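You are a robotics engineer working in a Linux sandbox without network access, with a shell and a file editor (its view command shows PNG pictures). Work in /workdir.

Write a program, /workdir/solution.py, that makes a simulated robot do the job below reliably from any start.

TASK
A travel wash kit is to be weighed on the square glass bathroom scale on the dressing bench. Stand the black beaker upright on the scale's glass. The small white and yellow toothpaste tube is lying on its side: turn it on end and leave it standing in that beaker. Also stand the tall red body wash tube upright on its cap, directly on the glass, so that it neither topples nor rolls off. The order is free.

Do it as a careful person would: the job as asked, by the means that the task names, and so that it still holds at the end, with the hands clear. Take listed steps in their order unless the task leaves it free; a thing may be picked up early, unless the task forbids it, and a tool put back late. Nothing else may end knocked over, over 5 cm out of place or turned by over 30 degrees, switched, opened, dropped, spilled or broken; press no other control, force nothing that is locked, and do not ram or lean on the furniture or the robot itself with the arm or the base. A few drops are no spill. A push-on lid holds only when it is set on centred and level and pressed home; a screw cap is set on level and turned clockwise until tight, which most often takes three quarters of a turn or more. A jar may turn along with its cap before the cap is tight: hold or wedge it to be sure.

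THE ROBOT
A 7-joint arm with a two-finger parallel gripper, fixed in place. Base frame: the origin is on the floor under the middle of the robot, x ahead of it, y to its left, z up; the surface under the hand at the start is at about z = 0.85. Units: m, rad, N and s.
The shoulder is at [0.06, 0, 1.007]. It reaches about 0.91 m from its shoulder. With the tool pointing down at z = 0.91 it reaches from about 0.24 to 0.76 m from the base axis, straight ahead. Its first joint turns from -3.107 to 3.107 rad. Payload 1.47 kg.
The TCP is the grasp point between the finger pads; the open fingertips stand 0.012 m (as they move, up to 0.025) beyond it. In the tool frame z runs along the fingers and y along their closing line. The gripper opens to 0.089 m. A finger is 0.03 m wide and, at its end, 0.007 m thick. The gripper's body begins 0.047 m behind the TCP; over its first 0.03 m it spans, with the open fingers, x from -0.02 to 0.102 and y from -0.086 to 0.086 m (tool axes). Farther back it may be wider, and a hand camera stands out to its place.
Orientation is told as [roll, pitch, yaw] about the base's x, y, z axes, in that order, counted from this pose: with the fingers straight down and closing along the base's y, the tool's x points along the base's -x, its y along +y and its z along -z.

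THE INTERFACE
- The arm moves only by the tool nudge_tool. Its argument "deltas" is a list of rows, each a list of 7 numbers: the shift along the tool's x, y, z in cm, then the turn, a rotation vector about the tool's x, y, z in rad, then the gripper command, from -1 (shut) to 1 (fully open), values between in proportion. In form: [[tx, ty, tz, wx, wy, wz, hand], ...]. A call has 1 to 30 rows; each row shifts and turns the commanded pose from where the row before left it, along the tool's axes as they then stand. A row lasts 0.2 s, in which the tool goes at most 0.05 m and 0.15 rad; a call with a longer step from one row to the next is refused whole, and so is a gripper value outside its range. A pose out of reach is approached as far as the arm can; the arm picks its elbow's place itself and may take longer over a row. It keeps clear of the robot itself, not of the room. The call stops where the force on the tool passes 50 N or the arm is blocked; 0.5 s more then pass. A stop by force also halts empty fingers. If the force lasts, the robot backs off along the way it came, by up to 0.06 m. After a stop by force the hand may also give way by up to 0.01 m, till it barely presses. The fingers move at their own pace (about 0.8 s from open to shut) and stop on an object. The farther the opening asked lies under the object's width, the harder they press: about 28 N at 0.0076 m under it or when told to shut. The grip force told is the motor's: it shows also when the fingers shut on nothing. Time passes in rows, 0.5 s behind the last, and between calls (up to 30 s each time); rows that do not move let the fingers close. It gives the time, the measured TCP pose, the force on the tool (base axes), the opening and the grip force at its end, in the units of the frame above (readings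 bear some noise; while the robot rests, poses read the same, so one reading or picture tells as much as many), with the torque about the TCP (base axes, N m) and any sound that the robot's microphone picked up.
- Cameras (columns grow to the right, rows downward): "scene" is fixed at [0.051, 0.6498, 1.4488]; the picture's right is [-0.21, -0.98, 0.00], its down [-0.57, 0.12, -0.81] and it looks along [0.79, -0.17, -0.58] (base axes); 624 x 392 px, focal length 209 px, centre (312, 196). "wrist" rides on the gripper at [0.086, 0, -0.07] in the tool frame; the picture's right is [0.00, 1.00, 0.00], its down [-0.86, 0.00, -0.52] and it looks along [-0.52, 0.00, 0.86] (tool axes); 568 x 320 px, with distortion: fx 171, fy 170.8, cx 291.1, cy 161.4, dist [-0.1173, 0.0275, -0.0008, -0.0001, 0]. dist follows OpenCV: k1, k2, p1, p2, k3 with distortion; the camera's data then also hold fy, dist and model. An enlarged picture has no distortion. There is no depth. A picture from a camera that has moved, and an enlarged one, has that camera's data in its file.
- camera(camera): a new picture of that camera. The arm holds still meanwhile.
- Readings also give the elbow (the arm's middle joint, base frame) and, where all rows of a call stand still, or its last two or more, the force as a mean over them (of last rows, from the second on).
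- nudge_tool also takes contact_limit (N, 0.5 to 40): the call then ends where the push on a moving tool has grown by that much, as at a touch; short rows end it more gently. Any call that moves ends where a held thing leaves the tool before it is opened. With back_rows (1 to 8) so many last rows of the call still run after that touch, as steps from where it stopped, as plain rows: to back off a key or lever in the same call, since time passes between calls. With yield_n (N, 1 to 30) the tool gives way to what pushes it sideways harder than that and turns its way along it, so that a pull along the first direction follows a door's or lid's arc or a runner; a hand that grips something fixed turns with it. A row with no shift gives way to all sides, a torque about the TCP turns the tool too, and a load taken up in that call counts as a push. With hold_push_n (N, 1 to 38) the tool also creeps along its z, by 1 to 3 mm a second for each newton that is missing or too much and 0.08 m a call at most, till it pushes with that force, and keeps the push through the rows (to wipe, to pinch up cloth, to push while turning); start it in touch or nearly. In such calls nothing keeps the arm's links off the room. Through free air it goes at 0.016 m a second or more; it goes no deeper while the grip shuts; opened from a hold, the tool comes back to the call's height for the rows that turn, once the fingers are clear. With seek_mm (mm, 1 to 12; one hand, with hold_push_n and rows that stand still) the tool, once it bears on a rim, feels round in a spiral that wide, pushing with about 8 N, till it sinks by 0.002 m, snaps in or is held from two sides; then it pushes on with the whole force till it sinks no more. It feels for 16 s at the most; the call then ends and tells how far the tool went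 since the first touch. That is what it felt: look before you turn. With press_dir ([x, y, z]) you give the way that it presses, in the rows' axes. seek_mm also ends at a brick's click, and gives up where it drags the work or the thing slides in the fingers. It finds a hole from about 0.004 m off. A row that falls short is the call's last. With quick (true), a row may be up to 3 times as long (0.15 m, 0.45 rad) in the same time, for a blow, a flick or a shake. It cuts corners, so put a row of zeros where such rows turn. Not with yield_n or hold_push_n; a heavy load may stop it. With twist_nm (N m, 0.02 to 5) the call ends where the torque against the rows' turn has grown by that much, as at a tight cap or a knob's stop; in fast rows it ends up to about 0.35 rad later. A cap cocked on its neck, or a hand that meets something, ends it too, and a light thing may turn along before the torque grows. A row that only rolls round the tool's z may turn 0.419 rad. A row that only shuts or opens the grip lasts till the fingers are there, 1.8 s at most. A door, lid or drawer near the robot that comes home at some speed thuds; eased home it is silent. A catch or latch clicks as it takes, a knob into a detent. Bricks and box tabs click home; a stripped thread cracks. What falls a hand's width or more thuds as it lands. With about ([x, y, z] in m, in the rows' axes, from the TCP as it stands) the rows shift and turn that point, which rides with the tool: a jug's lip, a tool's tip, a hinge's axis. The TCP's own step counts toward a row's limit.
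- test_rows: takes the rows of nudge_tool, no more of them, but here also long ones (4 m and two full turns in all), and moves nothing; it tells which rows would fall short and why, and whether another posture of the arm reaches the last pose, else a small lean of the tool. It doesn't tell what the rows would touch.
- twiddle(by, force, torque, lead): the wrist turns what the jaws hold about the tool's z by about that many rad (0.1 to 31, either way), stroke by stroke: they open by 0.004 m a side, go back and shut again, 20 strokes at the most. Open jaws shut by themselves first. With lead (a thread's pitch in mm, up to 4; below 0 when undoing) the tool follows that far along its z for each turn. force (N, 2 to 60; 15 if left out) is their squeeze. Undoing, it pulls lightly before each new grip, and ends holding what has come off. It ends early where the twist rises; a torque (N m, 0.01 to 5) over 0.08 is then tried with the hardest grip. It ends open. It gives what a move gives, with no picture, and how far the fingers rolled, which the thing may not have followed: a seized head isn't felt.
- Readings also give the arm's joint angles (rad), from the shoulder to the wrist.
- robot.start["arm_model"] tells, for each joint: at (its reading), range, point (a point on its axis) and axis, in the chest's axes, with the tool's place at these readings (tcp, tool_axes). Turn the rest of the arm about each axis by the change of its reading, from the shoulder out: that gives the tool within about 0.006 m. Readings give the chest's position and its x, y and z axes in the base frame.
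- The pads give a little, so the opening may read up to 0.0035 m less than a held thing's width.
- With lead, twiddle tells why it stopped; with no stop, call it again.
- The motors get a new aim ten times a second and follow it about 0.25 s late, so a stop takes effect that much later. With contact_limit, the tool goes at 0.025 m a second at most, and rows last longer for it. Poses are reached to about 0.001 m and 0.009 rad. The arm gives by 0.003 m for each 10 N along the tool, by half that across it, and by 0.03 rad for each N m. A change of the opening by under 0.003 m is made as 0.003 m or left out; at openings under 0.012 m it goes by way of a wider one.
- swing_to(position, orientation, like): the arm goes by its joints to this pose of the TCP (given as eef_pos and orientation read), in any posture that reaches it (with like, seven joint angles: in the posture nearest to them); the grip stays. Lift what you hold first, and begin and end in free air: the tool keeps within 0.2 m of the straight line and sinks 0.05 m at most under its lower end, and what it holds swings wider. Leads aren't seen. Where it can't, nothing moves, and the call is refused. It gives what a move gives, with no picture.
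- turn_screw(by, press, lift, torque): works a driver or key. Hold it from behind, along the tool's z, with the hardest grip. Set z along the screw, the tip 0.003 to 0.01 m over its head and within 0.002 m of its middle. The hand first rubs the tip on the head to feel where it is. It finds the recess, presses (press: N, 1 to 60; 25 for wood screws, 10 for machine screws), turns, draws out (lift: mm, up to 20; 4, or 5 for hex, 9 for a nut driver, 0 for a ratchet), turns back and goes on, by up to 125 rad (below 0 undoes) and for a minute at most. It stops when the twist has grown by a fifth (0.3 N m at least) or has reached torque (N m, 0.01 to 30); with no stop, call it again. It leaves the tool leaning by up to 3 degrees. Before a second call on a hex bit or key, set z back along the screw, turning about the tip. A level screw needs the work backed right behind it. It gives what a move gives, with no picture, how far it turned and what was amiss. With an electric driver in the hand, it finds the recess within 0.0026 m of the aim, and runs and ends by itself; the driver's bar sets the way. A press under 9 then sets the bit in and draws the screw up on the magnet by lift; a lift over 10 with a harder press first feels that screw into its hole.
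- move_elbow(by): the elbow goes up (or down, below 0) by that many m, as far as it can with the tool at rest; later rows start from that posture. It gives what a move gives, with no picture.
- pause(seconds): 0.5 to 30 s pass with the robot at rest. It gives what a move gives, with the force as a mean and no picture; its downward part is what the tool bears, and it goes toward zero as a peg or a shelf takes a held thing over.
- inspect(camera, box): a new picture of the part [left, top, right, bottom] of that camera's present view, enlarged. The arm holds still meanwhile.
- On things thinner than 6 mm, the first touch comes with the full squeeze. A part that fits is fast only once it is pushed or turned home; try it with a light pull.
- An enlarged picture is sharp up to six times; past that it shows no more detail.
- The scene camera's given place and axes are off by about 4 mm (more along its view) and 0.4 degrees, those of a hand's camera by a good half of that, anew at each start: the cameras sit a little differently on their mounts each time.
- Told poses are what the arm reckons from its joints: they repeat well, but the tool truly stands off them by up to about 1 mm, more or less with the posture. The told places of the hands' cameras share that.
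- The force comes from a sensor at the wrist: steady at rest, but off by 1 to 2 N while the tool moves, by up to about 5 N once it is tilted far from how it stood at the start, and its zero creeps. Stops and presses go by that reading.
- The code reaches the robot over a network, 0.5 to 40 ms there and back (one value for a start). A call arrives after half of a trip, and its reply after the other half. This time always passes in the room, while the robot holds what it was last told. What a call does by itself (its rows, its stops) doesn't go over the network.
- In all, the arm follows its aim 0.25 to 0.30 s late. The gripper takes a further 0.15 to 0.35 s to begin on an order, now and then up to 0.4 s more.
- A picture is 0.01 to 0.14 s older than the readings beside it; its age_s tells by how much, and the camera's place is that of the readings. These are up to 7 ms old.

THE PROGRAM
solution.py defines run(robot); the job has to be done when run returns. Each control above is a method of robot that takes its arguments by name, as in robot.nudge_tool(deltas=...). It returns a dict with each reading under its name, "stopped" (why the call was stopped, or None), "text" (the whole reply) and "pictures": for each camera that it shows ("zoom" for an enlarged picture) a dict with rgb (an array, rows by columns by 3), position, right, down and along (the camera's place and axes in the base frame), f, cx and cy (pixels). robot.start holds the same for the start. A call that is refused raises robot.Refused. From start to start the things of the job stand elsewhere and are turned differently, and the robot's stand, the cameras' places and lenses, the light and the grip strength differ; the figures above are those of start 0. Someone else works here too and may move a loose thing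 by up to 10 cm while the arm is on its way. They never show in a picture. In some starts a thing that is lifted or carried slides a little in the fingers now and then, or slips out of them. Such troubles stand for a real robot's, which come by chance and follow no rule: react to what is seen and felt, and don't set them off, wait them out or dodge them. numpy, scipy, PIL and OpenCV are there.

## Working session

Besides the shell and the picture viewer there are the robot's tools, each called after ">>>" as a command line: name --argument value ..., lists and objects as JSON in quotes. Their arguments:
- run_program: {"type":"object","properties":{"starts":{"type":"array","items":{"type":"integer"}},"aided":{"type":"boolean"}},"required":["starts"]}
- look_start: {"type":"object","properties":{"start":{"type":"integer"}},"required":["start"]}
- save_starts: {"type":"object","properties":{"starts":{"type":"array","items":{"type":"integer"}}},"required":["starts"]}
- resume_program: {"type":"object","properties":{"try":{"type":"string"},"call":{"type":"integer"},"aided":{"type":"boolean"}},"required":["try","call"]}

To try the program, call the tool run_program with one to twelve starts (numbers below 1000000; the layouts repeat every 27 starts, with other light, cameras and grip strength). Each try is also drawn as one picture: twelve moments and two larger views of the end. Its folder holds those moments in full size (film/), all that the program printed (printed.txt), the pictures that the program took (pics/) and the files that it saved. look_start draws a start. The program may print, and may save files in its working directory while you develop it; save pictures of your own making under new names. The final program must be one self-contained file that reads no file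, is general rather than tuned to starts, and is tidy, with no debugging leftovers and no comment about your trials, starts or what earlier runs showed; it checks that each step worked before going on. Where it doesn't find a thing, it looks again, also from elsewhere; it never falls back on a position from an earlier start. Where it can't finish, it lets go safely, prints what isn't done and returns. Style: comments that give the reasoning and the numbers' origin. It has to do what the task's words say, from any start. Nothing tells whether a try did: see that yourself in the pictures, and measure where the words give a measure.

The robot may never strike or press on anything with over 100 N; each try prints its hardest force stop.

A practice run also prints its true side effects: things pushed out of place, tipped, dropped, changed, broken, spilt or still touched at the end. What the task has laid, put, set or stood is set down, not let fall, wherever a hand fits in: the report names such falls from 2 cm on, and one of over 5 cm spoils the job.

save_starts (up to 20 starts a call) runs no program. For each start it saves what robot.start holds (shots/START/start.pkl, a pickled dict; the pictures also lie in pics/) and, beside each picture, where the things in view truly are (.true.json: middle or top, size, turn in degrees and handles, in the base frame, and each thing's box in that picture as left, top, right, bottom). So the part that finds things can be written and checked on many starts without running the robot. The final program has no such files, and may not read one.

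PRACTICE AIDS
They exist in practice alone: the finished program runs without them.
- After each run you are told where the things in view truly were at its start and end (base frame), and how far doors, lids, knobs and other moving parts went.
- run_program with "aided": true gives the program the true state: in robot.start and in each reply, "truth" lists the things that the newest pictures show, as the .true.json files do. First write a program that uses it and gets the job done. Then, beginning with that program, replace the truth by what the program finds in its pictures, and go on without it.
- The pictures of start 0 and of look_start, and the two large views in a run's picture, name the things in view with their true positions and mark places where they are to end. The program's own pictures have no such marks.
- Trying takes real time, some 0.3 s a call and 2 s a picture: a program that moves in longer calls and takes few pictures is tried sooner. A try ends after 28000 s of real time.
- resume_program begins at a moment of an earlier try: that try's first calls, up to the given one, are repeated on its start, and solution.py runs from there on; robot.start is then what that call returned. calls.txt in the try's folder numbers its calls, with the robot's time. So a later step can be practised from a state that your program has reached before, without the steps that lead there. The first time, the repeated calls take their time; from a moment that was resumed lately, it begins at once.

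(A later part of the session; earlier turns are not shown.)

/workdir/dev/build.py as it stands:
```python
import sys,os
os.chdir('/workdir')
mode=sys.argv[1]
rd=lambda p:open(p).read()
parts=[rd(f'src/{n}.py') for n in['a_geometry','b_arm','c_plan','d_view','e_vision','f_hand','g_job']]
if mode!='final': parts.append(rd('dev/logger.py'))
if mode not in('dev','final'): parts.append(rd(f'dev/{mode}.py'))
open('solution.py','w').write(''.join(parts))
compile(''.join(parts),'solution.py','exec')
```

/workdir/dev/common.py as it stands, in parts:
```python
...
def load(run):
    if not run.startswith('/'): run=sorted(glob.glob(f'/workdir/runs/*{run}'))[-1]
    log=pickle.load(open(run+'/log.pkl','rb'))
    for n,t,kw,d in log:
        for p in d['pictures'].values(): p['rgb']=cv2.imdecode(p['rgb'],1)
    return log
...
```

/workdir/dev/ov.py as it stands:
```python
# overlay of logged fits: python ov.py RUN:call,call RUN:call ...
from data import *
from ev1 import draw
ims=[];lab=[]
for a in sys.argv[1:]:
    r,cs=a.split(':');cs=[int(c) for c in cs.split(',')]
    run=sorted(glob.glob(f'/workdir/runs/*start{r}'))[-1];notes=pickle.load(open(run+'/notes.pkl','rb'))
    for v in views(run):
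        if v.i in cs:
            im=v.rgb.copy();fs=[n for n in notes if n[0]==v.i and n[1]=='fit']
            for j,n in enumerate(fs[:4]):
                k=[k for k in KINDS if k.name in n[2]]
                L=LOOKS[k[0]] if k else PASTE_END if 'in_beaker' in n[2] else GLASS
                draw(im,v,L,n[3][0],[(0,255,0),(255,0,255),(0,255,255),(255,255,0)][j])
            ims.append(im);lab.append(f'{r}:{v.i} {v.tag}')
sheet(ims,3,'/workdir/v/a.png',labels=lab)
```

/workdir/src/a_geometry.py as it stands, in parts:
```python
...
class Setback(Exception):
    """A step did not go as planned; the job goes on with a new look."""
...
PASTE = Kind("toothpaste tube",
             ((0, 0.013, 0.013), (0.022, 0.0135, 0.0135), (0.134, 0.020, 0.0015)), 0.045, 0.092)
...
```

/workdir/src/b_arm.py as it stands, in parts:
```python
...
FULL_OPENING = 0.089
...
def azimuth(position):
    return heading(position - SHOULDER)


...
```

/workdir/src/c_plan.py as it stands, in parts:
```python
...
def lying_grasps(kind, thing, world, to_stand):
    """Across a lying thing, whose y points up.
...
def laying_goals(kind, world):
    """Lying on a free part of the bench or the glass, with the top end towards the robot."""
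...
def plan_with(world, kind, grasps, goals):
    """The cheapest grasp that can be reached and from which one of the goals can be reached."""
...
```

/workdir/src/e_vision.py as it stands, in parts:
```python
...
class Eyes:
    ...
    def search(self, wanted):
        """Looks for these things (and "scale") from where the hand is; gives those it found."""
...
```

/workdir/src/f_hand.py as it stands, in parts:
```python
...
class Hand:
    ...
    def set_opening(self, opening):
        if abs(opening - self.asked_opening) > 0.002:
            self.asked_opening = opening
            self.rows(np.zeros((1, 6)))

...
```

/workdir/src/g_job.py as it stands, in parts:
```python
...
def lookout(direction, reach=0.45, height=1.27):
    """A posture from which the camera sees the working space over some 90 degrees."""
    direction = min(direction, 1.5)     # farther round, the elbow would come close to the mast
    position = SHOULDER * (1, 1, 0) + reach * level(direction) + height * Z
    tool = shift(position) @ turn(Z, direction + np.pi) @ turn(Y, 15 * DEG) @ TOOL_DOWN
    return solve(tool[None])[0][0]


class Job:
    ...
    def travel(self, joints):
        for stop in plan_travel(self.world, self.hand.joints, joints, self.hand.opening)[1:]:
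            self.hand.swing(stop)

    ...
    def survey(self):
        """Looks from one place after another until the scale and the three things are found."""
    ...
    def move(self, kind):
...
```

```bash
cd /workdir/dev && python notes.py start70 36 190 | grep -v "fit \|swing_to\|inspect find\|camera\|search ->\|in_beaker" | cut -c1-130
```

```text
38 nudge_tool t57 [0.51  0.001 1.269] op 0.0626 F [ 0.4 -0.2 -0.3] 
41 inspect recheck toothpaste tube [245, 41, 340, 191]
     recheck toothpaste tube -> [ 0.833 -0.312  0.866]
42 nudge_tool t62 [ 0.741 -0.166  0.939] op 0.0626 F [-0.2 -0.2 -0.2] 
43 nudge_tool t65 [ 0.768 -0.21   0.879] op 0.0626 F [ 0.  -0.1 -0.1] 
44 inspect recheck toothpaste tube [241, 27, 346, 262]
     recheck toothpaste tube -> [ 0.832 -0.312  0.866]
45 nudge_tool t68 [ 0.769 -0.21   0.879] op 0.0371 F [-0.2  0.  -0.1] 
46 nudge_tool t70 [ 0.769 -0.21   0.928] op 0.0371 F [ 0.   0.  -0.6] 
47 inspect in_hand toothpaste tube [234, 19, 354, 271]
     in_hand toothpaste tube -> [0.082 0.    0.088]
48 nudge_tool t72 [ 0.756 -0.141  0.959] op 0.0000 F [-0.4  0.  -0.5] stopped in row 7: the held thing left the tool; the commande
49 nudge_tool t74 [ 0.756 -0.141  0.959] op 0.0000 F [-0.3 -0.4 -0.3] 
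50 nudge_tool t75 [ 0.756 -0.141  0.959] op 0.0623 F [-0.1 -0.5  0. ] 
51 nudge_tool t77 [ 0.74  -0.104  1.022] op 0.0623 F [-0.1  0.  -0.3] 
52 nudge_tool t78 [ 0.74  -0.104  1.022] op 0.0889 F [ 0.  -0.3 -0.2] 
     find beaker -> [0.509 0.126 0.875]
     find toothpaste tube -> [ 0.853 -0.231  0.866]
     find body wash tube -> [0.113 0.52  0.85 ]
63 nudge_tool t94 [ 0.509 -0.001  1.27 ] op 0.0626 F [ 0.2 -0.1 -0.2] 
66 inspect recheck toothpaste tube [245, 40, 339, 190]
     recheck toothpaste tube -> [ 0.853 -0.235  0.866]
67 nudge_tool t98 [ 0.762 -0.089  0.94 ] op 0.0626 F [ 0.1 -0.3 -0.3] 
68 nudge_tool t102 [ 0.789 -0.133  0.88 ] op 0.0626 F [-0.2 -0.1 -0.3] 
69 inspect recheck toothpaste tube [241, 28, 345, 262]
     recheck toothpaste tube -> [ 0.853 -0.235  0.866]
70 nudge_tool t104 [ 0.789 -0.134  0.879] op 0.0371 F [0.1 0.  0.2] 
71 nudge_tool t106 [ 0.789 -0.134  0.917] op 0.0000 F [ 0.  -0.2  0.3] stopped in row 8: the held thing left the tool; the command
72 nudge_tool t108 [ 0.789 -0.134  0.917] op 0.0000 F [ 0.  -0.1  0. ] 
73 nudge_tool t109 [ 0.789 -0.134  0.917] op 0.0626 F [-0.1 -0.1  0. ] 
74 nudge_tool t111 [ 0.763 -0.092  0.974] op 0.0626 F [ 0.1 -0.2 -0.3] 
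75 nudge_tool t112 [ 0.764 -0.092  0.974] op 0.0889 F [-0.2 -0.2  0. ] 
     find beaker -> [0.508 0.127 0.875]
     find toothpaste tube -> [ 0.839 -0.235  0.866]
     find body wash tube -> None
     find body wash tube -> [0.113 0.519 0.85 ]
87 nudge_tool t126 [0.095 0.449 1.27 ] op 0.0626 F [ 0.2 -0.2 -0.2] 
90 inspect recheck toothpaste tube [244, 40, 339, 193]
     recheck toothpaste tube -> [ 0.837 -0.237  0.866]
91 nudge_tool t131 [ 0.76  -0.082  0.94 ] op 0.0626 F [ 0.  -0.5 -0.4] 
92 nudge_tool t135 [ 0.784 -0.13   0.879] op 0.0626 F [-0.1 -0.4 -0.1] 
93 inspect recheck toothpaste tube [238, 27, 343, 266]
     recheck toothpaste tube -> [ 0.836 -0.236  0.866]
94 nudge_tool t137 [ 0.784 -0.129  0.879] op 0.0371 F [ 0.1 -0.3  2.4] 
95 nudge_tool t139 [ 0.784 -0.13   0.927] op 0.0371 F [-0.3 -0.3 -0.6] 
96 inspect in_hand toothpaste tube [231, 18, 351, 274]
     in_hand toothpaste tube -> [0.082 0.    0.088]
97 nudge_tool t144 [ 0.686 -0.022  1.033] op 0.0213 F [ 0.  -0.1  0.1] stopped in row 20: the held thing left the tool; the comman
98 nudge_tool t146 [ 0.686 -0.022  1.033] op 0.0000 F [-0.1 -0.3  0.1] 
99 nudge_tool t147 [ 0.686 -0.022  1.033] op 0.0619 F [ 0.  -0.1 -0.1] 
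100 nudge_tool t148 [ 0.687 -0.018  1.071] op 0.0619 F [-0.1  0.2  0.2] 
101 nudge_tool t150 [ 0.687 -0.018  1.071] op 0.0889 F [-0.1  0.1 -0.1] 
     find beaker -> [0.508 0.125 0.875]
     find toothpaste tube -> [ 0.621 -0.071  0.866]
     find body wash tube -> [0.12  0.514 0.85 ]
114 nudge_tool t166 [ 0.51  -0.002  1.27 ] op 0.0567 F [-0.5 -0.1 -0.3] 
119 inspect recheck body wash tube [246, 88, 340, 227]
     recheck body wash tube -> [0.111 0.518 0.85 ]
120 nudge_tool t174 [0.112 0.519 1.103] op 0.0567 F [-0.1  0.3  0.1] 
121 nudge_tool t178 [0.112 0.519 1.023] op 0.0567 F [ 0.   0.  -0.1] 
122 inspect recheck body wash tube [236, 99, 356, 320]
     recheck body wash tube -> [0.112 0.518 0.85 ]
123 nudge_tool t180 [0.112 0.519 1.023] op 0.0189 F [-0.1  0.   0.2] 
124 nudge_tool t182 [0.112 0.519 1.072] op 0.0189 F [ 0.2  0.  -2.3] 
125 inspect in_hand body wash tube [216, 95, 383, 320]
     in_hand body wash tube -> [ 0.    -0.     0.173]
126 nudge_tool t189 [0.327 0.371 1.073] op 0.0178 F [-0.1 -0.1 -2.1] 
127 nudge_tool t194 [0.457 0.282 1.073] op 0.0178 F [-0.2 -0.1 -2.5] 
128 inspect in_hand body wash tube [216, 95, 383, 320]
     in_hand body wash tube -> [ 0.    -0.     0.173]
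     scale_unmoved -> True
130 nudge_tool t195 [0.456 0.281 1.073] op 0.0178 F [-0.3 -0.3 -2. ] 
131 nudge_tool t196 [0.457 0.28  1.054] op 0.0178 F [ 0.1 -0.1 -2.3] 
132 nudge_tool t198 [0.457 0.28  1.051] op 0.0178 F [ 0.1  0.5 -1.9] stopped in row 7: the force on the tool changed by as much as
133 nudge_tool t199 [0.457 0.28  1.051] op 0.0570 F [ 0.1  0.  -0.2] 
134 nudge_tool t201 [0.457 0.28  1.125] op 0.0570 F [ 0.  -0.1 -0.1] 
135 nudge_tool t202 [0.457 0.28  1.126] op 0.0889 F [-0.1  0.  -0.3] 
     find beaker -> [0.507 0.126 0.875]
     find toothpaste tube -> [ 0.621 -0.071  0.866]
     find body wash tube -> [0.457 0.277 0.875]
147 nudge_tool t218 [ 0.51  -0.002  1.27 ] op 0.0626 F [-0.1 -0.4 -0.1] 
152 inspect recheck toothpaste tube [246, 41, 340, 191]
     recheck toothpaste tube -> [ 0.619 -0.073  0.866]
153 nudge_tool t225 [0.641 0.098 0.939] op 0.0626 F [-0.1 -0.3 -0.1] 
154 nudge_tool t229 [0.634 0.046 0.878] op 0.0626 F [-0.5  0.  -0.6] 
155 inspect recheck toothpaste tube [240, 25, 346, 265]
     recheck toothpaste tube -> [ 0.619 -0.073  0.866]
156 nudge_tool t231 [0.634 0.047 0.879] op 0.0371 F [-1.3  0.   2.3] 
157 nudge_tool t233 [0.635 0.046 0.916] op 0.0000 F [-0.5  0.1 -0.1] stopped in row 8: the held thing left the tool; the commanded
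158 nudge_tool t234 [0.635 0.046 0.916] op 0.0000 F [-0.3  0.1 -0.1] 
159 nudge_tool t236 [0.635 0.046 0.916] op 0.0619 F [-0.2  0.   0. ] 
160 nudge_tool t237 [0.641 0.094 0.973] op 0.0619 F [-0.4 -0.1 -0.3] 
161 nudge_tool t238 [0.641 0.094 0.973] op 0.0889 F [-0.6 -0.1 -0.2] 
     find beaker -> [0.508 0.127 0.875]
     find toothpaste tube -> [ 0.621 -0.061  0.866]
     find body wash tube -> [0.455 0.281 0.875]
174 nudge_tool t256 [ 0.509 -0.002  1.27 ] op 0.0626 F [ 0.  -0.3 -0.2] 
179 inspect recheck toothpaste tube [244, 41, 339, 191]
     recheck toothpaste tube -> [ 0.62  -0.066  0.866]
180 nudge_tool t263 [0.644 0.104 0.94 ] op 0.0626 F [-0.3 -0.2 -0.2] 
181 nudge_tool t267 [0.637 0.052 0.879] op 0.0626 F [-0.4 -0.1  0. ] 
182 inspect recheck toothpaste tube [241, 29, 346, 265]
     recheck toothpaste tube -> [ 0.62  -0.065  0.866]
183 nudge_tool t269 [0.637 0.053 0.879] op 0.0371 F [-0.3  0.   0. ] 
184 nudge_tool t271 [0.637 0.053 0.928] op 0.0252 F [-0.8 -0.1  0.1] stopped in row 10: the held thing left the tool; the commande
185 nudge_tool t273 [0.637 0.053 0.928] op 0.0000 F [-1.   0.3 -0.2] 
186 nudge_tool t274 [0.637 0.053 0.928] op 0.0623 F [-0.8  0.2 -0.2] 
187 nudge_tool t276 [0.644 0.101 0.984] op 0.0623 F [-0.4 -0.1 -0.4] 
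188 nudge_tool t277 [0.644 0.101 0.984] op 0.0886 F [-0.5  0.  -0.1] 
```

```bash
cd /workdir/dev && cat > t18.py <<'EOF'
# every hold: opening at grip and at end, duration, outcome
from data import *
for run in sorted(glob.glob('/workdir/runs/'+sys.argv[1]+'*')):
    log=pickle.load(open(run+'/log.pkl','rb'));out=[];hold=None;kind=''
    for i,(n,tag,kw,d) in enumerate(log):
        if tag.startswith('recheck') and hold is None: kind=tag[8:9]+tag[9:10]
        if n!='nudge_tool': continue
        g=kw['deltas'][0][6]
        if g==-1 and hold is None: hold=[d['t'],d['opening'],d['opening'],d['t'],'',d['eef_pos'][2],d.get('finger_force')]
        elif g==-1:
            if not hold[4]:
                if 'left' in (d.get('stopped') or ''): hold[4]='SLIP(dz%.0f)'%(1000*(d['eef_pos'][2]-hold[5]));hold[3]=d['t']
                else: hold[2],hold[3]=d['opening'],d['t']
        elif hold: out.append('%s %.1f>%.1f %.0fs %s'%(kind,1000*hold[1],1000*hold[2],hold[3]-hold[0],hold[4]));ff=hold[6];hold=None
    print(run[-2:],'F%.0f'%ff if out else '',' | '.join(out))
EOF
python t18.py '00[789]'
```

```text
54 F28 be 60.8>60.8 13s  | to 37.1>37.1 20s  | bo 18.9>12.5 12s 
55 F28 be 59.2>59.2 13s  | to 37.2>37.2 22s  | bo 19.2>19.2 14s 
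56 F28 be 60.7>60.7 17s  | be 60.7>60.7 17s  | be 59.2>59.2 13s  | to 37.2>37.2 22s  | bo 18.4>18.4 14s 
57  
58 F28 be 60.0>60.0 13s  | to 29.6>29.6 14s  | to 37.2>37.2 21s  | bo 18.8>18.4 13s 
59 F22 be 59.6>57.6 14s  | bo 18.4>16.4 14s 
60 F28 be 58.1>58.1 13s  | to 30.3>30.3 12s  | to 37.1>37.1 20s  | bo 18.7>18.7 13s 
61 F28 be 58.4>58.4 14s  | to 37.1>37.1 20s  | bo 18.9>18.9 13s 
62 F28 be 60.8>60.8 14s  | to 37.6>37.2 16s SLIP(dz207) | to 30.4>30.4 11s  | to 37.2>37.2 25s  | bo 18.4>18.4 14s  | to 28.4>28.4 12s  | to 37.6>37.2 24s 
63 F28 be 60.9>60.9 13s  | to 37.6>37.2 27s  | to 37.6>37.6 27s  | to 37.6>37.6 5s SLIP(dz88) | bo 18.4>16.3 19s  | to 37.2>37.2 22s 
64 F28 be 60.4>60.4 13s  | to 29.6>29.6 6s SLIP(dz47) | bo 18.4>16.4 18s 
65 F28 be 61.2>61.2 6s SLIP(dz48) | be 60.8>60.0 18s  | to 30.8>30.8 6s SLIP(dz41) | to 30.8>30.8 7s SLIP(dz33) | to 37.2>37.2 21s  | bo 18.4>18.4 13s 
66 F28 be 58.8>58.8 13s  | to 37.2>37.2 21s  | bo 19.2>19.2 13s 
67 F24 be 60.8>60.8 15s  | to 37.5>36.9 20s  | bo 18.9>17.0 23s  | bo 18.3>18.3 13s 
73 F23 be 60.8>60.8 13s  | to 30.4>30.4 12s  | bo 18.9>18.9 13s  | to 37.2>37.2 22s 
84 F28 be 60.1>60.1 14s  | to 37.6>37.6 18s  | bo 19.1>19.1 13s 
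68 F28 be 59.5>59.5 5s SLIP(dz51) | be 54.4>54.4 13s  | be 60.9>60.9 2s SLIP(dz50) | be 60.9>60.9 13s  | to 37.7>37.7 21s  | bo 18.4>17.3 12s 
69 F28 be 59.3>59.3 13s  | to 37.6>37.6 21s  | bo 18.8>18.8 13s 
70 F28 be 59.2>59.2 13s  | to 37.1>37.1 4s SLIP(dz80) | to 37.1>37.1 2s SLIP(dz38) | to 37.1>37.1 7s SLIP(dz154) | bo 18.9>17.8 18s  | to 37.1>37.1 2s SLIP(dz37) | to 37.1>37.1 2s SLIP(dz49) | to 37.4>37.4 17s 
71 F28 be 60.5>60.5 18s  | to 37.7>37.7 19s  | bo 18.7>18.7 14s 
72 F28 be 58.8>58.8 14s  | to 37.7>37.7 21s  | bo 18.7>18.7 13s 
74 F29 bo 18.2>15.5 12s  | be 60.1>58.7 15s  | to 37.3>37.3 7s SLIP(dz141) | to 37.6>37.6 5s SLIP(dz90) | to 37.6>37.6 2s SLIP(dz50) | to 0.0>0.0 0s  | to 0.0>0.0 0s  | to 37.6>37.6 2s SLIP(dz43) | to 37.6>37.3 20s 
75 F26 be 60.1>60.1 14s  | to 30.7>30.7 12s  | to 37.2>37.2 21s  | bo 18.5>18.5 13s 
76 F28 be 60.7>60.7 13s  | to 37.2>37.2 2s SLIP(dz38) | to 37.2>37.2 18s  | bo 19.1>19.1 13s 
77 F28 be 60.5>60.5 13s  | to 30.8>30.8 13s  | to 37.2>37.2 21s  | bo 18.8>18.8 13s 
78 F27 be 61.2>61.2 19s  | to 37.6>37.6 22s  | bo 18.2>18.2 14s 
79 F28 be 60.3>59.7 13s  | to 29.9>29.9 5s SLIP(dz92) | to 29.9>29.9 6s  | to 29.9>29.3 21s  | to 37.7>37.1 20s  | bo 18.3>18.3 13s 
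80 F28 be 59.9>59.9 14s  | to 30.8>30.8 13s  | to 37.3>37.3 21s  | bo 19.2>19.2 18s 
```

```bash
cd /workdir/dev && python notes.py start74 172 345 | grep -v "fit find\|fit search\|fit in_b\|swing_to\|inspect\|camera\|search ->\|in_beaker\|find beaker\|find body\|in_hand.*->\|op 0.06\|op 0.08" | cut -c1-135; python ov.py 74:265,268,290,293,313,316
```

```text
      fit recheck toothpaste tube [ 0.92  -0.339  0.866] ly e0.85 c0.87 s1.00 err [-0. -1. -5.]
     recheck toothpaste tube -> [ 0.92  -0.339  0.866]
      fit recheck toothpaste tube [ 0.92  -0.339  0.866] ly e0.83 c0.86 s1.00 err [-0. -1. -5.]
     recheck toothpaste tube -> [ 0.92  -0.339  0.866]
177 nudge_tool t243 [ 0.806 -0.311  0.878] op 0.0373 F [0.5 1.4 1. ] 
178 nudge_tool t246 [ 0.806 -0.311  0.927] op 0.0373 F [0.6 1.7 0.4] 
      fit in_hand toothpaste tube [ 0.92  -0.339  0.913] ly e0.73 c0.86 s0.82 err [ 1. -1. -6.]
180 nudge_tool t250 [ 0.712 -0.149  1.02 ] op 0.0000 F [-0.3  1.   0.8] stopped in row 18: the held thing left the tool; the commanded 
181 nudge_tool t252 [ 0.712 -0.149  1.02 ] op 0.0000 F [-0.3  0.9  0.9] 
     find toothpaste tube -> [ 0.824 -0.148  0.866]
      fit recheck toothpaste tube [ 0.822 -0.145  0.866] ly e0.82 c0.84 s1.00 err [-1. -3.  5.]
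     recheck toothpaste tube -> [ 0.822 -0.145  0.866]
      fit recheck toothpaste tube [ 0.822 -0.145  0.866] ly e0.82 c0.85 s1.00 err [-1. -2.  5.]
     recheck toothpaste tube -> [ 0.822 -0.145  0.866]
216 nudge_tool t297 [ 0.724 -0.085  0.879] op 0.0376 F [0.7 0.9 1.3] 
217 nudge_tool t300 [ 0.725 -0.086  0.928] op 0.0376 F [0.5 1.5 0.4] 
      fit in_hand toothpaste tube [ 0.822 -0.145  0.915] ly e0.73 c0.85 s0.82 err [-0. -1.  5.]
219 nudge_tool t302 [ 0.701 -0.047  0.969] op 0.0000 F [0.2 0.8 0.8] stopped in row 8: the held thing left the tool; the commanded pose
220 nudge_tool t304 [ 0.701 -0.047  0.969] op 0.0000 F [0.2 0.8 0.8] 
     find toothpaste tube -> [ 0.811 -0.076  0.866]
      fit recheck toothpaste tube [ 0.81  -0.077  0.866] ly e0.81 c0.87 s1.00 err [ 0. -2. -5.]
     recheck toothpaste tube -> [ 0.81  -0.077  0.866]
      fit recheck toothpaste tube [ 0.811 -0.077  0.866] ly e0.84 c0.92 s1.00 err [ 0. -2. -5.]
     recheck toothpaste tube -> [ 0.811 -0.077  0.866]
251 nudge_tool t344 [ 0.699 -0.045  0.879] op 0.0376 F [0.5 1.6 1.1] 
252 nudge_tool t347 [ 0.7   -0.045  0.929] op 0.0264 F [0.8 1.2 0.8] stopped in row 10: the held thing left the tool; the commanded pos
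253 nudge_tool t348 [ 0.7   -0.045  0.929] op 0.0000 F [0.8 1.4 0.9] 
     find toothpaste tube -> [0.803 0.023 0.866]
      fit recheck toothpaste tube [0.803 0.023 0.866] ly e0.82 c0.90 s1.00 err [ 1. -2. -5.]
     recheck toothpaste tube -> [0.803 0.023 0.866]
      fit recheck toothpaste tube [0.802 0.023 0.866] ly e0.84 c0.91 s1.00 err [ 1. -2. -5.]
     recheck toothpaste tube -> [0.802 0.023 0.866]
269 nudge_tool t369 [0.689 0.03  0.88 ] op 0.0000 F [0.8 1.6 3.4] stopped in row 1: the held thing left the tool; the commanded pose is
     find toothpaste tube -> [0.802 0.04  0.866]
      fit recheck toothpaste tube [0.801 0.042 0.866] ly e0.85 c0.90 s1.00 err [ 1. -1. -5.]
     recheck toothpaste tube -> [0.801 0.042 0.866]
      fit recheck toothpaste tube [0.801 0.043 0.866] ly e0.86 c0.91 s1.00 err [ 1. -1. -5.]
     recheck toothpaste tube -> [0.801 0.043 0.866]
305 nudge_tool t412 [0.695 0.    0.881] op 0.0000 F [-0.3  0.8  4.1] 
     find toothpaste tube -> [0.786 0.06  0.866]
      fit recheck toothpaste tube [0.788 0.06  0.866] ly e0.85 c0.92 s1.00 err [ 1. -0. -5.]
     recheck toothpaste tube -> [0.788 0.06  0.866]
      fit recheck toothpaste tube [0.788 0.061 0.866] ly e0.84 c0.92 s1.00 err [ 1.  0. -5.]
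     recheck toothpaste tube -> [0.788 0.061 0.866]
335 nudge_tool t447 [ 0.703 -0.015  0.878] op 0.0376 F [0.1 0.7 1.3] 
336 nudge_tool t449 [ 0.702 -0.016  0.921] op 0.0000 F [-0.1  0.6  1. ] stopped in row 9: the held thing left the tool; the commanded p
337 nudge_tool t451 [ 0.702 -0.016  0.921] op 0.0000 F [0.  0.7 1.1] 
     find toothpaste tube -> [0.792 0.023 0.866]
```

```bash
cd /workdir/dev && python notes.py start74 262 306 | grep "inspect recheck\|nudge" | cut -c1-150; python ov.py 74:250,265,268,301,304,334; cat ../runs/009_start74/printed.txt | head -5; python - <<'EOF'
import pickle
log=pickle.load(open('/workdir/runs/009_start74/log.pkl','rb'))
for i in(251,269,305): print(log[i][3]['text'][:700])
print({k:(v['centre'],v['size']) for k,v in log[268][3]['truth'].items()})
EOF
```

```text
263 nudge_tool t360 [0.489 0.136 1.27 ] op 0.0624 F [0.3 0.9 0.9] 
265 inspect recheck toothpaste tube [242, 10, 336, 187]
266 nudge_tool t363 [0.66  0.031 0.954] op 0.0624 F [0.5 1.4 1.1] 
267 nudge_tool t367 [0.688 0.029 0.879] op 0.0624 F [0.4 1.3 1.2] 
268 inspect recheck toothpaste tube [228, 0, 347, 253]
269 nudge_tool t369 [0.689 0.03  0.88 ] op 0.0000 F [0.8 1.6 3.4] stopped in row 1: the held thing left the tool; the commanded pose is now the measur
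270 nudge_tool t371 [0.689 0.029 0.88 ] op 0.0627 F [0.5 1.3 1.2] 
271 nudge_tool t372 [0.662 0.031 0.95 ] op 0.0627 F [0.5 1.1 0.9] 
272 nudge_tool t374 [0.662 0.031 0.95 ] op 0.0888 F [0.5 1.1 1. ] 
299 nudge_tool t403 [0.489 0.135 1.27 ] op 0.0627 F [0.5 0.6 1.1] 
301 inspect recheck toothpaste tube [241, 9, 336, 187]
302 nudge_tool t406 [ 0.668 -0.009  0.954] op 0.0627 F [0.4 1.  1.3] 
303 nudge_tool t410 [0.695 0.001 0.879] op 0.0627 F [0.3 1.  1.2] 
304 inspect recheck toothpaste tube [228, 0, 345, 254]
305 nudge_tool t412 [0.695 0.    0.881] op 0.0000 F [-0.3  0.8  4.1] 
306 nudge_tool t414 [0.695 0.001 0.879] op 0.0620 F [0.5 1.2 1.3] 
The beaker is not where it was; looking again.
The beaker is not where it was; looking again.
The beaker is not where it was; looking again.
Setback: could not get the fingers round the beaker.
The beaker is not where it was; looking again.
t: 344.1
eef_pos: [0.6994, -0.0452, 0.8788]
orientation: [0.007, 0.366, 2.864]
wrist_force: [0.5, 1.6, 1.1]
mean force: [0.59, 1.58, 1.12]
moment: [-0.21, 0.14, -0.1]
opening: 0.0376
finger_force: 27.3
joint angles: [-0.005, 0.449, -0.056, 1.834, -0.131, 0.508, 0.33]
elbow: [0.2338, -0.004, 1.248]
joints allow a turn about the tool's z of: [3.491, -3.84]
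chest position: [-0.0001, -0.0002, 1.0071]
chest axes: [[1.0, 0.0, 0.0], [0.0, 1.0, 0.0], [0.0, 0.0, 1.0]]
t: 369.1
eef_pos: [0.6885, 0.0296, 0.88]
orientation: [0.007, 0.358, 3.089]
wrist_force: [0.8, 1.6, 3.4]
mean force: [0.49, 1.32, 1.78]
moment: [-0.16, 0.12, -0.08]
opening: 0.0
finger_force: 22.6
joint angles: [0.07, 0.41, -0.017, 1.888, -0.08, 0.49, 0.175]
elbow: [0.225, 0.011, 1.2548]
joints allow a turn about the tool's z of: [3.491, -3.84]
chest position: [-0.0001, -0.0002, 1.0071]
chest axes: [[1.0, 0.0, 0.0001], [0.0, 1.0, 0.0], [-0.0001, 0.0, 1.0]]
stopped in row 1: the held thing left the tool; the commanded pose is now the measured one
t: 411.9
eef_pos: [0.6949, 0.0001, 0.8807]
orientation: [0.003, 0.363, -2.766]
wrist_force: [-0.3, 0.8, 4.1]
mean force: [0.07, 0.93, 3.07]
moment: [-0.18, 0.13, -0.06]
opening: 0.0
finger_force: 22.5
joint angles: [-0.045, 0.435, 0.021, 1.838, 0.248, 0.545, -0.593]
elbow: [0.2307, -0.007, 1.251]
joints allow a turn about the tool's z of: [4.014, -3.142]
chest position: [-0.0002, -0.0002, 1.0071]
chest axes: [[1.0, 0.0, 0.0001], [0.0, 1.0, 0.0], [-0.0001, 0.0, 1.0]]Traceback (most recent call last):
  File "<stdin>", line 4, in <module>
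KeyError: 'size'
```

View /workdir/v/a.png

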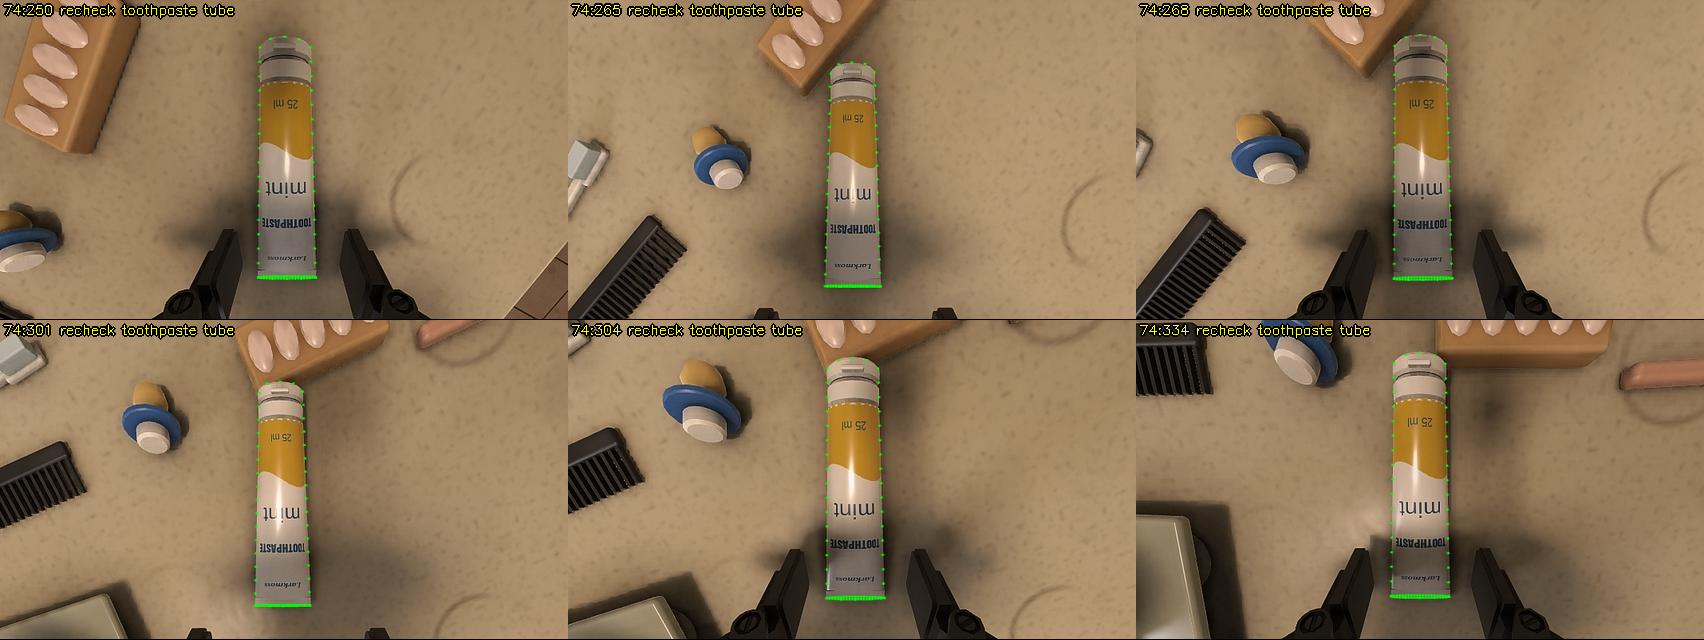

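```bash
cd /workdir && cat > dev/holds.py <<'EOF'

def _special(robot):
    global plan_move
    job=Job(robot);job.survey();res={True:'',False:''}
    for n in range(14):
        thin=n%2==1
        def plan_move(world,kind):
            g=laying_goals(kind,world);g.hover=0.05
            p=plan_with(world,kind,lying_grasps(kind,world.things[kind],world,thin),g)
            if p is None: raise Setback('no plan')
            return p
        try: job.move(PASTE);res[thin]+='.'
        except Setback as e: res[thin]+='S' if 'slipped' in str(e) else 'B' if 'beside' in str(e) else '?'
        job.hand.set_opening(FULL_OPENING)
        for q in [lookout(azimuth(job.world.things[PASTE][:3,3]))]:
            job.travel(q)
            if not job.eyes.search({PASTE}): job.survey()
    print('thin',res[True],'deep',res[False])
EOF
python dev/build.py holds
```

```text
(no output)
```

>>> run_program --starts '[70,74,65,76]' --aided true

```text
start 70: the program ran to its end; ended at 444 s after 305 calls; force stops 0; side effects: none; picture: runs/010_start70/film.png
truly, at the start (base frame, m): beaker middle [0.677, 0.037, 0.898], turned 167.0 degrees; bathroom scale middle [0.456, 0.173, 0.862], turned -135.0 degrees; toothpaste tube middle [0.795, -0.254, 0.864], turned -58.0 degrees; body wash tube middle [0.114, 0.517, 0.952], turned 149.0 degrees
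truly, at the end (base frame, m): beaker middle [0.677, 0.037, 0.898], turned 167.0 degrees; bathroom scale middle [0.456, 0.173, 0.862], turned -135.0 degrees; toothpaste tube middle [0.732, -0.137, 0.854], turned -59.0 degrees; body wash tube middle [0.114, 0.517, 0.952], turned 149.0 degrees
truly, parts that move: steriliser start button slides from 0 (shut) to 3 (open) mm: -0 at the start, -0 to -0 on the way, -0 at the end; steriliser lid turns from 0 (shut) to 98 (open) degrees: -0 at the start, -0 to -0 on the way, -0 at the end; make-up mirror button slides from 0 (shut) to 3 (open) mm: -0 at the start, -0 to -0 on the way, -0 at the end; make-up mirror glass turns from 0 (shut) to 40 (open) degrees: 0 at the start, 0 to 0 on the way, 0 at the end; toothpaste flip cap turns from 0 (shut) to 130 (open) degrees: 0 at the start, 0 to 0 on the way, -0 at the end
The toothpaste tube is not where it was; looking again.
  [39] stopped in row 20: the held thing left the tool; the commanded pose is now the measured on
  [99] stopped in row 8: the held thing left the tool; the commanded pose is now the measured one
thin S...... deep ?.S....
real 885s

start 74: the program ran to its end; ended at 402 s after 268 calls; force stops 0; side effects: none; picture: runs/010_start74/film.png
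truly, at the start (base frame, m): beaker middle [0.832, -0.108, 0.898], turned 69.0 degrees; bathroom scale middle [0.454, 0.124, 0.862], turned 39.0 degrees; toothpaste tube middle [0.805, -0.288, 0.864], turned -17.0 degrees; body wash tube middle [0.351, 0.402, 0.952], turned 110.0 degrees; body wash flip cap middle [0.351, 0.402, 0.853], turned to -0.0 degrees (shut 0.0, open 130.0)
truly, at the end (base frame, m): beaker middle [0.832, -0.108, 0.898], turned 69.0 degrees; bathroom scale middle [0.454, 0.124, 0.862], turned 39.0 degrees; toothpaste tube middle [0.667, -0.08, 0.864], turned -59.0 degrees; body wash tube middle [0.351, 0.402, 0.952], turned 110.0 degrees
truly, parts that move: body wash flip cap turns from 0 (shut) to 130 (open) degrees: -0 at the start, -0 to -0 on the way, -0 at the end; toothpaste flip cap turns from 0 (shut) to 130 (open) degrees: 0 at the start, 0 to 0 on the way, 0 at the end; make-up mirror glass turns from 0 (shut) to 40 (open) degrees: 0 at the start, 0 to 0 on the way, 0 at the end
  [17] stopped in row 24: the held thing left the tool; the commanded pose is now the measured on
  [54] stopped in row 6: the held thing left the tool; the commanded pose is now the measured one
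  [112] stopped in row 11: the held thing left the tool; the commanded pose is now the measured on
  [146] stopped in row 1: the held thing left the tool; the commanded pose is now the measured one
  [224] stopped in row 1: the held thing left the tool; the commanded pose is now the measured one
  [241] stopped in row 1: the held thing left the tool; the commanded pose is now the measured one
thin ..SB.S. deep SS....S
real 789s

start 65: the program ran to its end; ended at 497 s after 342 calls; force stops 0; side effects: none; picture: runs/010_start65/film.png
truly, at the start (base frame, m): beaker middle [0.753, -0.056, 0.898], turned 139.0 degrees; bathroom scale middle [0.456, 0.244, 0.862], turned -135.0 degrees; toothpaste tube middle [0.736, -0.158, 0.864], turned 150.0 degrees; body wash tube middle [0.148, 0.424, 0.952], turned -25.0 degrees; toothpaste flip cap middle [0.68, -0.126, 0.866], turned to 0.0 degrees (shut 0.0, open 130.0)
truly, at the end (base frame, m): beaker middle [0.753, -0.056, 0.898], turned 139.0 degrees; bathroom scale middle [0.456, 0.244, 0.862], turned -135.0 degrees; toothpaste tube middle [0.665, 0.035, 0.864], turned -45.0 degrees; body wash tube middle [0.148, 0.424, 0.952], turned -25.0 degrees
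truly, parts that move: toothpaste flip cap turns from 0 (shut) to 130 (open) degrees: 0 at the start, 0 to 0 on the way, 0 at the end; make-up mirror glass turns from 0 (shut) to 40 (open) degrees: 0 at the start, 0 to 0 on the way, 0 at the end
  [64] stopped in row 21: the held thing left the tool; the commanded pose is now the measured on
  [85] stopped in row 9: the held thing left the tool; the commanded pose is now the measured one
The toothpaste tube is not where it was; looking again.
The toothpaste tube is not where it was; looking again.
The toothpaste tube is not where it was; looking again.
  [175] stopped in row 7: the held thing left the tool; the commanded pose is now the measured one
The toothpaste tube is not where it was; looking again.
The toothpaste tube is not where it was; looking again.
The toothpaste tube is not where it was; looking again.
The toothpaste tube is not where it was; looking again.
The toothpaste tube is not where it was; looking again.
The toothpaste tube is not where it was; looking again.
thin .S.S... deep .S.??..
real 949s

start 76: the program ran to its end; ended at 402 s after 297 calls; force stops 0; side effects: none; picture: runs/010_start76/film.png
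truly, at the start (base frame, m): beaker middle [0.612, 0.019, 0.898], turned 129.0 degrees; bathroom scale middle [0.491, 0.209, 0.862], turned -135.0 degrees; toothpaste tube middle [0.826, -0.013, 0.864], turned -45.0 degrees; body wash tube middle [0.356, 0.393, 0.952], turned 160.0 degrees; body wash flip cap middle [0.356, 0.393, 0.853], turned to -0.0 degrees (shut 0.0, open 130.0)
truly, at the end (base frame, m): beaker middle [0.612, 0.019, 0.898], turned 128.0 degrees; bathroom scale middle [0.491, 0.209, 0.862], turned -135.0 degrees; toothpaste tube middle [0.729, -0.084, 0.864], turned -45.0 degrees; body wash tube middle [0.356, 0.393, 0.952], turned 160.0 degrees
truly, parts that move: body wash flip cap turns from 0 (shut) to 130 (open) degrees: -0 at the start, -0 to -0 on the way, -0 at the end; toothpaste flip cap turns from 0 (shut) to 130 (open) degrees: 0 at the start, 0 to 0 on the way, 0 at the end; steriliser start button slides from 0 (shut) to 3 (open) mm: -0 at the start, -0 to -0 on the way, -0 at the end; make-up mirror glass turns from 0 (shut) to 40 (open) degrees: 0 at the start, 0 to 0 on the way, 0 at the end
The toothpaste tube is not where it was; looking again.
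  [32] stopped in row 9: the held thing left the tool; the commanded pose is now the measured one
  [49] stopped in row 6: the held thing left the tool; the commanded pose is now the measured one
  [68] stopped in row 7: the held thing left the tool; the commanded pose is now the measured one
  [178] stopped in row 7: the held thing left the tool; the commanded pose is now the measured one
  [239] stopped in row 10: the held thing left the tool; the commanded pose is now the measured on
The toothpaste tube is not where it was; looking again.
The toothpaste tube is not where it was; looking again.
The toothpaste tube is not where it was; looking again.
thin SS...S? deep ?S..S..
real 760s
```

```bash
cd /workdir/dev; for s in 65 76; do echo == $s; python notes.py start$s | grep -B1 "recheck toothpaste tube -> None" | grep fit | cut -c1-130; python notes.py start$s | grep -B2 "recheck toothpaste tube -> None" | grep inspect | cut -d' ' -f1 | tr '\n' ','; done; echo; python notes.py start74 143 148 | cut -c1-140;  python notes.py start74 220 226| cut -c1-140; python notes.py start74 237 243| cut -c1-140
```

```text
== 65
== 76
      fit recheck toothpaste tube [ 0.847 -0.045  0.866] ly e0.28 c0.00 s0.40 err [ 46. -37.  -5.]
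13,
143 nudge_tool t212 [ 0.605 -0.032  0.954] op 0.0627 F [0.6 1.2 0.9] 
144 nudge_tool t216 [ 0.625 -0.052  0.88 ] op 0.0627 F [0.7 0.9 0.9] 
145 inspect recheck toothpaste tube [228, 0, 342, 252]
      fit recheck toothpaste tube [ 0.707 -0.132  0.866] ly e0.84 c0.92 s1.00 err [-1. -2. -5.]
     recheck toothpaste tube -> [ 0.707 -0.132  0.866]
146 nudge_tool t217 [ 0.625 -0.052  0.881] op 0.0000 F [0.7 1.5 3.3] stopped in row 1: the held thing left the tool; the commanded pose is n
147 nudge_tool t219 [ 0.625 -0.052  0.88 ] op 0.0624 F [0.5 1.2 1. ] 
148 nudge_tool t220 [ 0.606 -0.033  0.951] op 0.0624 F [0.5 1.1 0.8] 
220 nudge_tool t331 [0.626 0.004 0.928] op 0.0373 F [0.8 1.6 0.5] 
221 inspect in_hand toothpaste tube [218, 0, 350, 260]
      fit in_hand toothpaste tube [ 0.707 -0.077  0.915] ly e0.80 c0.91 s0.84 err [ 0. -2. -5.]
     in_hand toothpaste tube -> [0.103 0.    0.053]
222 nudge_tool t337 [0.628 0.003 0.928] op 0.0373 F [0.8 1.3 0.4] 
223 inspect in_hand toothpaste tube [218, 0, 350, 260]
      fit in_hand toothpaste tube [ 0.709 -0.078  0.915] ly e0.75 c0.91 s0.82 err [-1. -3. -5.]
     in_hand toothpaste tube -> [0.103 0.    0.053]
224 nudge_tool t338 [0.629 0.004 0.928] op 0.0000 F [0.8 1.3 1.1] stopped in row 1: the held thing left the tool; the commanded pose is now 
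225 nudge_tool t339 [0.629 0.003 0.928] op 0.0000 F [0.9 1.2 1. ] 
226 nudge_tool t341 [0.629 0.003 0.928] op 0.0627 F [0.9 1.2 1.1] 
237 inspect recheck toothpaste tube [221, 106, 344, 289]
      fit recheck toothpaste tube [ 0.713 -0.066  0.866] ly e0.93 c0.76 s0.74 err [-1. -2. -5.]
     recheck toothpaste tube -> [ 0.713 -0.066  0.866]
238 nudge_tool t356 [ 0.678 -0.036  0.876] op 0.0304 F [0.4 0.7 1.2] 
239 nudge_tool t359 [ 0.678 -0.037  0.926] op 0.0271 F [0.3 0.6 0.8] 
240 inspect in_hand toothpaste tube [210, 96, 354, 294]
      fit in_hand toothpaste tube [ 0.713 -0.068  0.914] ly e0.34 c0.31 s0.33 err [ -1. -15.  39.]
      fit in_hand toothpaste tube [ 0.708 -0.065  0.889] ly e0.61 c0.82 s0.81 err [ -3. -14.  -2.]
     in_hand toothpaste tube -> [0.045 0.    0.016]
241 nudge_tool t360 [ 0.678 -0.037  0.925] op 0.0000 F [0.3 0.7 0.9] stopped in row 1: the held thing left the tool; the commanded pose is n
242 nudge_tool t361 [ 0.678 -0.037  0.925] op 0.0000 F [0.4 0.8 0.9] 
243 nudge_tool t362 [ 0.678 -0.037  0.925] op 0.0554 F [0.3 0.7 0.9] 
```

```bash
cd /workdir/dev && python notes.py start65 105 150 | grep -v "fit find\|fit search\|fit in_b\|swing_to\|inspect find\|camera\|search ->\|in_beaker\|find beaker\|find body\|in_hand.*->\|recheck.*->" | cut -c1-150; echo; python notes.py start76 268 300 | grep -v "fit find\|fit search\|fit in_b\|swing_to\|inspect find\|camera\|search ->\|in_beaker\|find beaker\|find body\|in_hand.*->\|recheck.*->" | cut -c1-150
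```

```text
105 inspect in_hand toothpaste tube [221, 102, 365, 296]
      fit in_hand toothpaste tube [0.72  0.051 0.916] ly e0.74 c0.83 s0.44 err [-1.  0. -5.]
106 nudge_tool t164 [0.681 0.074 0.927] op 0.0308 F [-0.6  0.4 -0.6] 
107 nudge_tool t166 [0.681 0.074 0.884] op 0.0304 F [-0.4  0.6 -0.7] 
108 nudge_tool t168 [0.681 0.075 0.878] op 0.0304 F [-0.6  0.3 -0.5] 
109 nudge_tool t169 [0.681 0.075 0.878] op 0.0552 F [-0.6  0.3 -0.1] 
110 nudge_tool t171 [0.675 0.078 0.952] op 0.0552 F [-0.7  0.3 -0.5] 
111 nudge_tool t172 [0.675 0.079 0.951] op 0.0888 F [-0.4  0.2 -0.3] 
     find toothpaste tube -> [0.72  0.051 0.866]
117 nudge_tool t177 [0.509 0.034 1.27 ] op 0.0628 F [ 0.   0.3 -0.2] 
119 inspect recheck toothpaste tube [242, 17, 337, 187]
      fit recheck toothpaste tube [0.719 0.054 0.866] ly e0.81 c0.91 s1.00 err [ 0.  0. -5.]
120 nudge_tool t180 [0.596 0.126 0.954] op 0.0628 F [0.  1.  0.1] 
121 nudge_tool t184 [0.62  0.111 0.879] op 0.0628 F [-0.3  0.7  0.2] 
122 inspect recheck toothpaste tube [235, 0, 343, 255]
      fit recheck toothpaste tube [0.719 0.052 0.866] ly e0.81 c0.94 s1.00 err [ 0. -1. -5.]
123 nudge_tool t186 [0.621 0.112 0.879] op 0.0376 F [-0.2  0.7  0.2] 
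124 nudge_tool t189 [0.62  0.112 0.928] op 0.0376 F [-0.2  0.5 -0.7] 
125 inspect in_hand toothpaste tube [226, 0, 354, 262]
      fit in_hand toothpaste tube [0.718 0.053 0.915] ly e0.72 c0.95 s0.89 err [ 1. -1. -5.]
126 nudge_tool t194 [0.633 0.066 0.928] op 0.0376 F [ 0.3  0.6 -0.3] 
127 inspect in_hand toothpaste tube [226, 0, 354, 262]
      fit in_hand toothpaste tube [ 0.713 -0.017  0.915] ly e0.70 c0.93 s0.90 err [ 1. -2. -4.]
128 nudge_tool t195 [0.631 0.066 0.928] op 0.0376 F [ 0.   0.6 -0.6] 
129 nudge_tool t198 [0.633 0.066 0.886] op 0.0376 F [ 0.   0.8 -0.3] 
130 nudge_tool t200 [0.633 0.066 0.879] op 0.0376 F [-0.1  0.8  1. ] 
131 nudge_tool t201 [0.633 0.066 0.879] op 0.0624 F [-0.1  0.8  0.3] 
132 nudge_tool t202 [0.613 0.085 0.95 ] op 0.0624 F [ 0.2  0.8 -0.1] 
133 nudge_tool t204 [0.613 0.085 0.949] op 0.0884 F [ 0.3  0.4 -0.2] 
     find toothpaste tube -> [ 0.712 -0.019  0.866]
138 nudge_tool t209 [ 0.51 -0.01  1.27] op 0.0556 F [-0.4  0.7 -0.1] 
140 inspect recheck toothpaste tube [242, 35, 336, 208]
      fit recheck toothpaste tube [ 0.712 -0.018  0.866] ly e0.82 c0.82 s1.00 err [ 0. -2. -5.]
141 nudge_tool t213 [0.673 0.021 0.957] op 0.0556 F [-0.4  0.3  0.1] 
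142 nudge_tool t217 [0.679 0.015 0.877] op 0.0556 F [-0.3  0.4 -0.1] 
143 inspect recheck toothpaste tube [195, 4, 382, 283]
      fit recheck toothpaste tube [ 0.724 -0.031  0.866] ly e0.62 c0.94 s1.00 err [ 13. -15.  -5.]
144 nudge_tool t219 [0.673 0.022 0.957] op 0.0556 F [-0.5  0.6 -0.2] 
     find toothpaste tube -> [ 0.712 -0.017  0.866]
148 inspect recheck toothpaste tube [239, 32, 341, 210]
      fit recheck toothpaste tube [ 0.712 -0.018  0.866] ly e0.80 c0.81 s1.00 err [ 1. -2. -5.]
149 nudge_tool t222 [0.674 0.021 0.957] op 0.0556 F [-0.3  0.5 -0.3] 
150 nudge_tool t226 [0.68  0.015 0.877] op 0.0556 F [0.  0.5 0.1] 

     find toothpaste tube -> [ 0.778 -0.132  0.866]
271 nudge_tool t371 [ 0.502 -0.082  1.27 ] op 0.0627 F [ 0.3  0.4 -0.1] 
273 inspect recheck toothpaste tube [244, 9, 339, 186]
      fit recheck toothpaste tube [ 0.778 -0.132  0.866] ly e0.84 c0.86 s1.00 err [ 2. -0. -5.]
274 nudge_tool t374 [ 0.678 -0.03   0.953] op 0.0627 F [0.1 0.2 0. ] 
275 nudge_tool t378 [ 0.697 -0.049  0.888] op 0.0627 F [0.4 0.5 1.6] stopped in row 16: the force on the tool changed by as much as was asked; the com
276 nudge_tool t379 [ 0.676 -0.029  0.953] op 0.0627 F [0.3 0.3 0. ] 
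     find toothpaste tube -> [ 0.778 -0.132  0.866]
280 inspect recheck toothpaste tube [244, 4, 339, 189]
      fit recheck toothpaste tube [ 0.778 -0.132  0.866] ly e0.83 c0.87 s1.00 err [ 2. -1. -5.]
281 nudge_tool t382 [ 0.678 -0.03   0.955] op 0.0627 F [0.2 0.3 0. ] 
282 nudge_tool t386 [ 0.697 -0.049  0.887] op 0.0627 F [0.3 0.5 1.7] stopped in row 17: the force on the tool changed by as much as was asked; the com
283 nudge_tool t388 [ 0.676 -0.029  0.952] op 0.0627 F [0.4 0.4 0.1] 
     find toothpaste tube -> [ 0.778 -0.132  0.866]
287 inspect recheck toothpaste tube [244, 5, 338, 190]
      fit recheck toothpaste tube [ 0.778 -0.131  0.866] ly e0.83 c0.86 s1.00 err [ 2. -0. -5.]
288 nudge_tool t392 [ 0.677 -0.029  0.955] op 0.0627 F [0.5 0.3 0.2] 
289 nudge_tool t396 [ 0.696 -0.048  0.887] op 0.0627 F [0.9 0.1 1.9] stopped in row 17: the force on the tool changed by as much as was asked; the com
290 nudge_tool t397 [ 0.676 -0.029  0.953] op 0.0627 F [0.4 0.4 0.1] 
     find toothpaste tube -> [ 0.778 -0.132  0.866]
293 nudge_tool t399 [ 0.676 -0.03   0.952] op 0.0889 F [0.4 0.3 0.1] 
     find toothpaste tube -> [ 0.778 -0.131  0.866]
```

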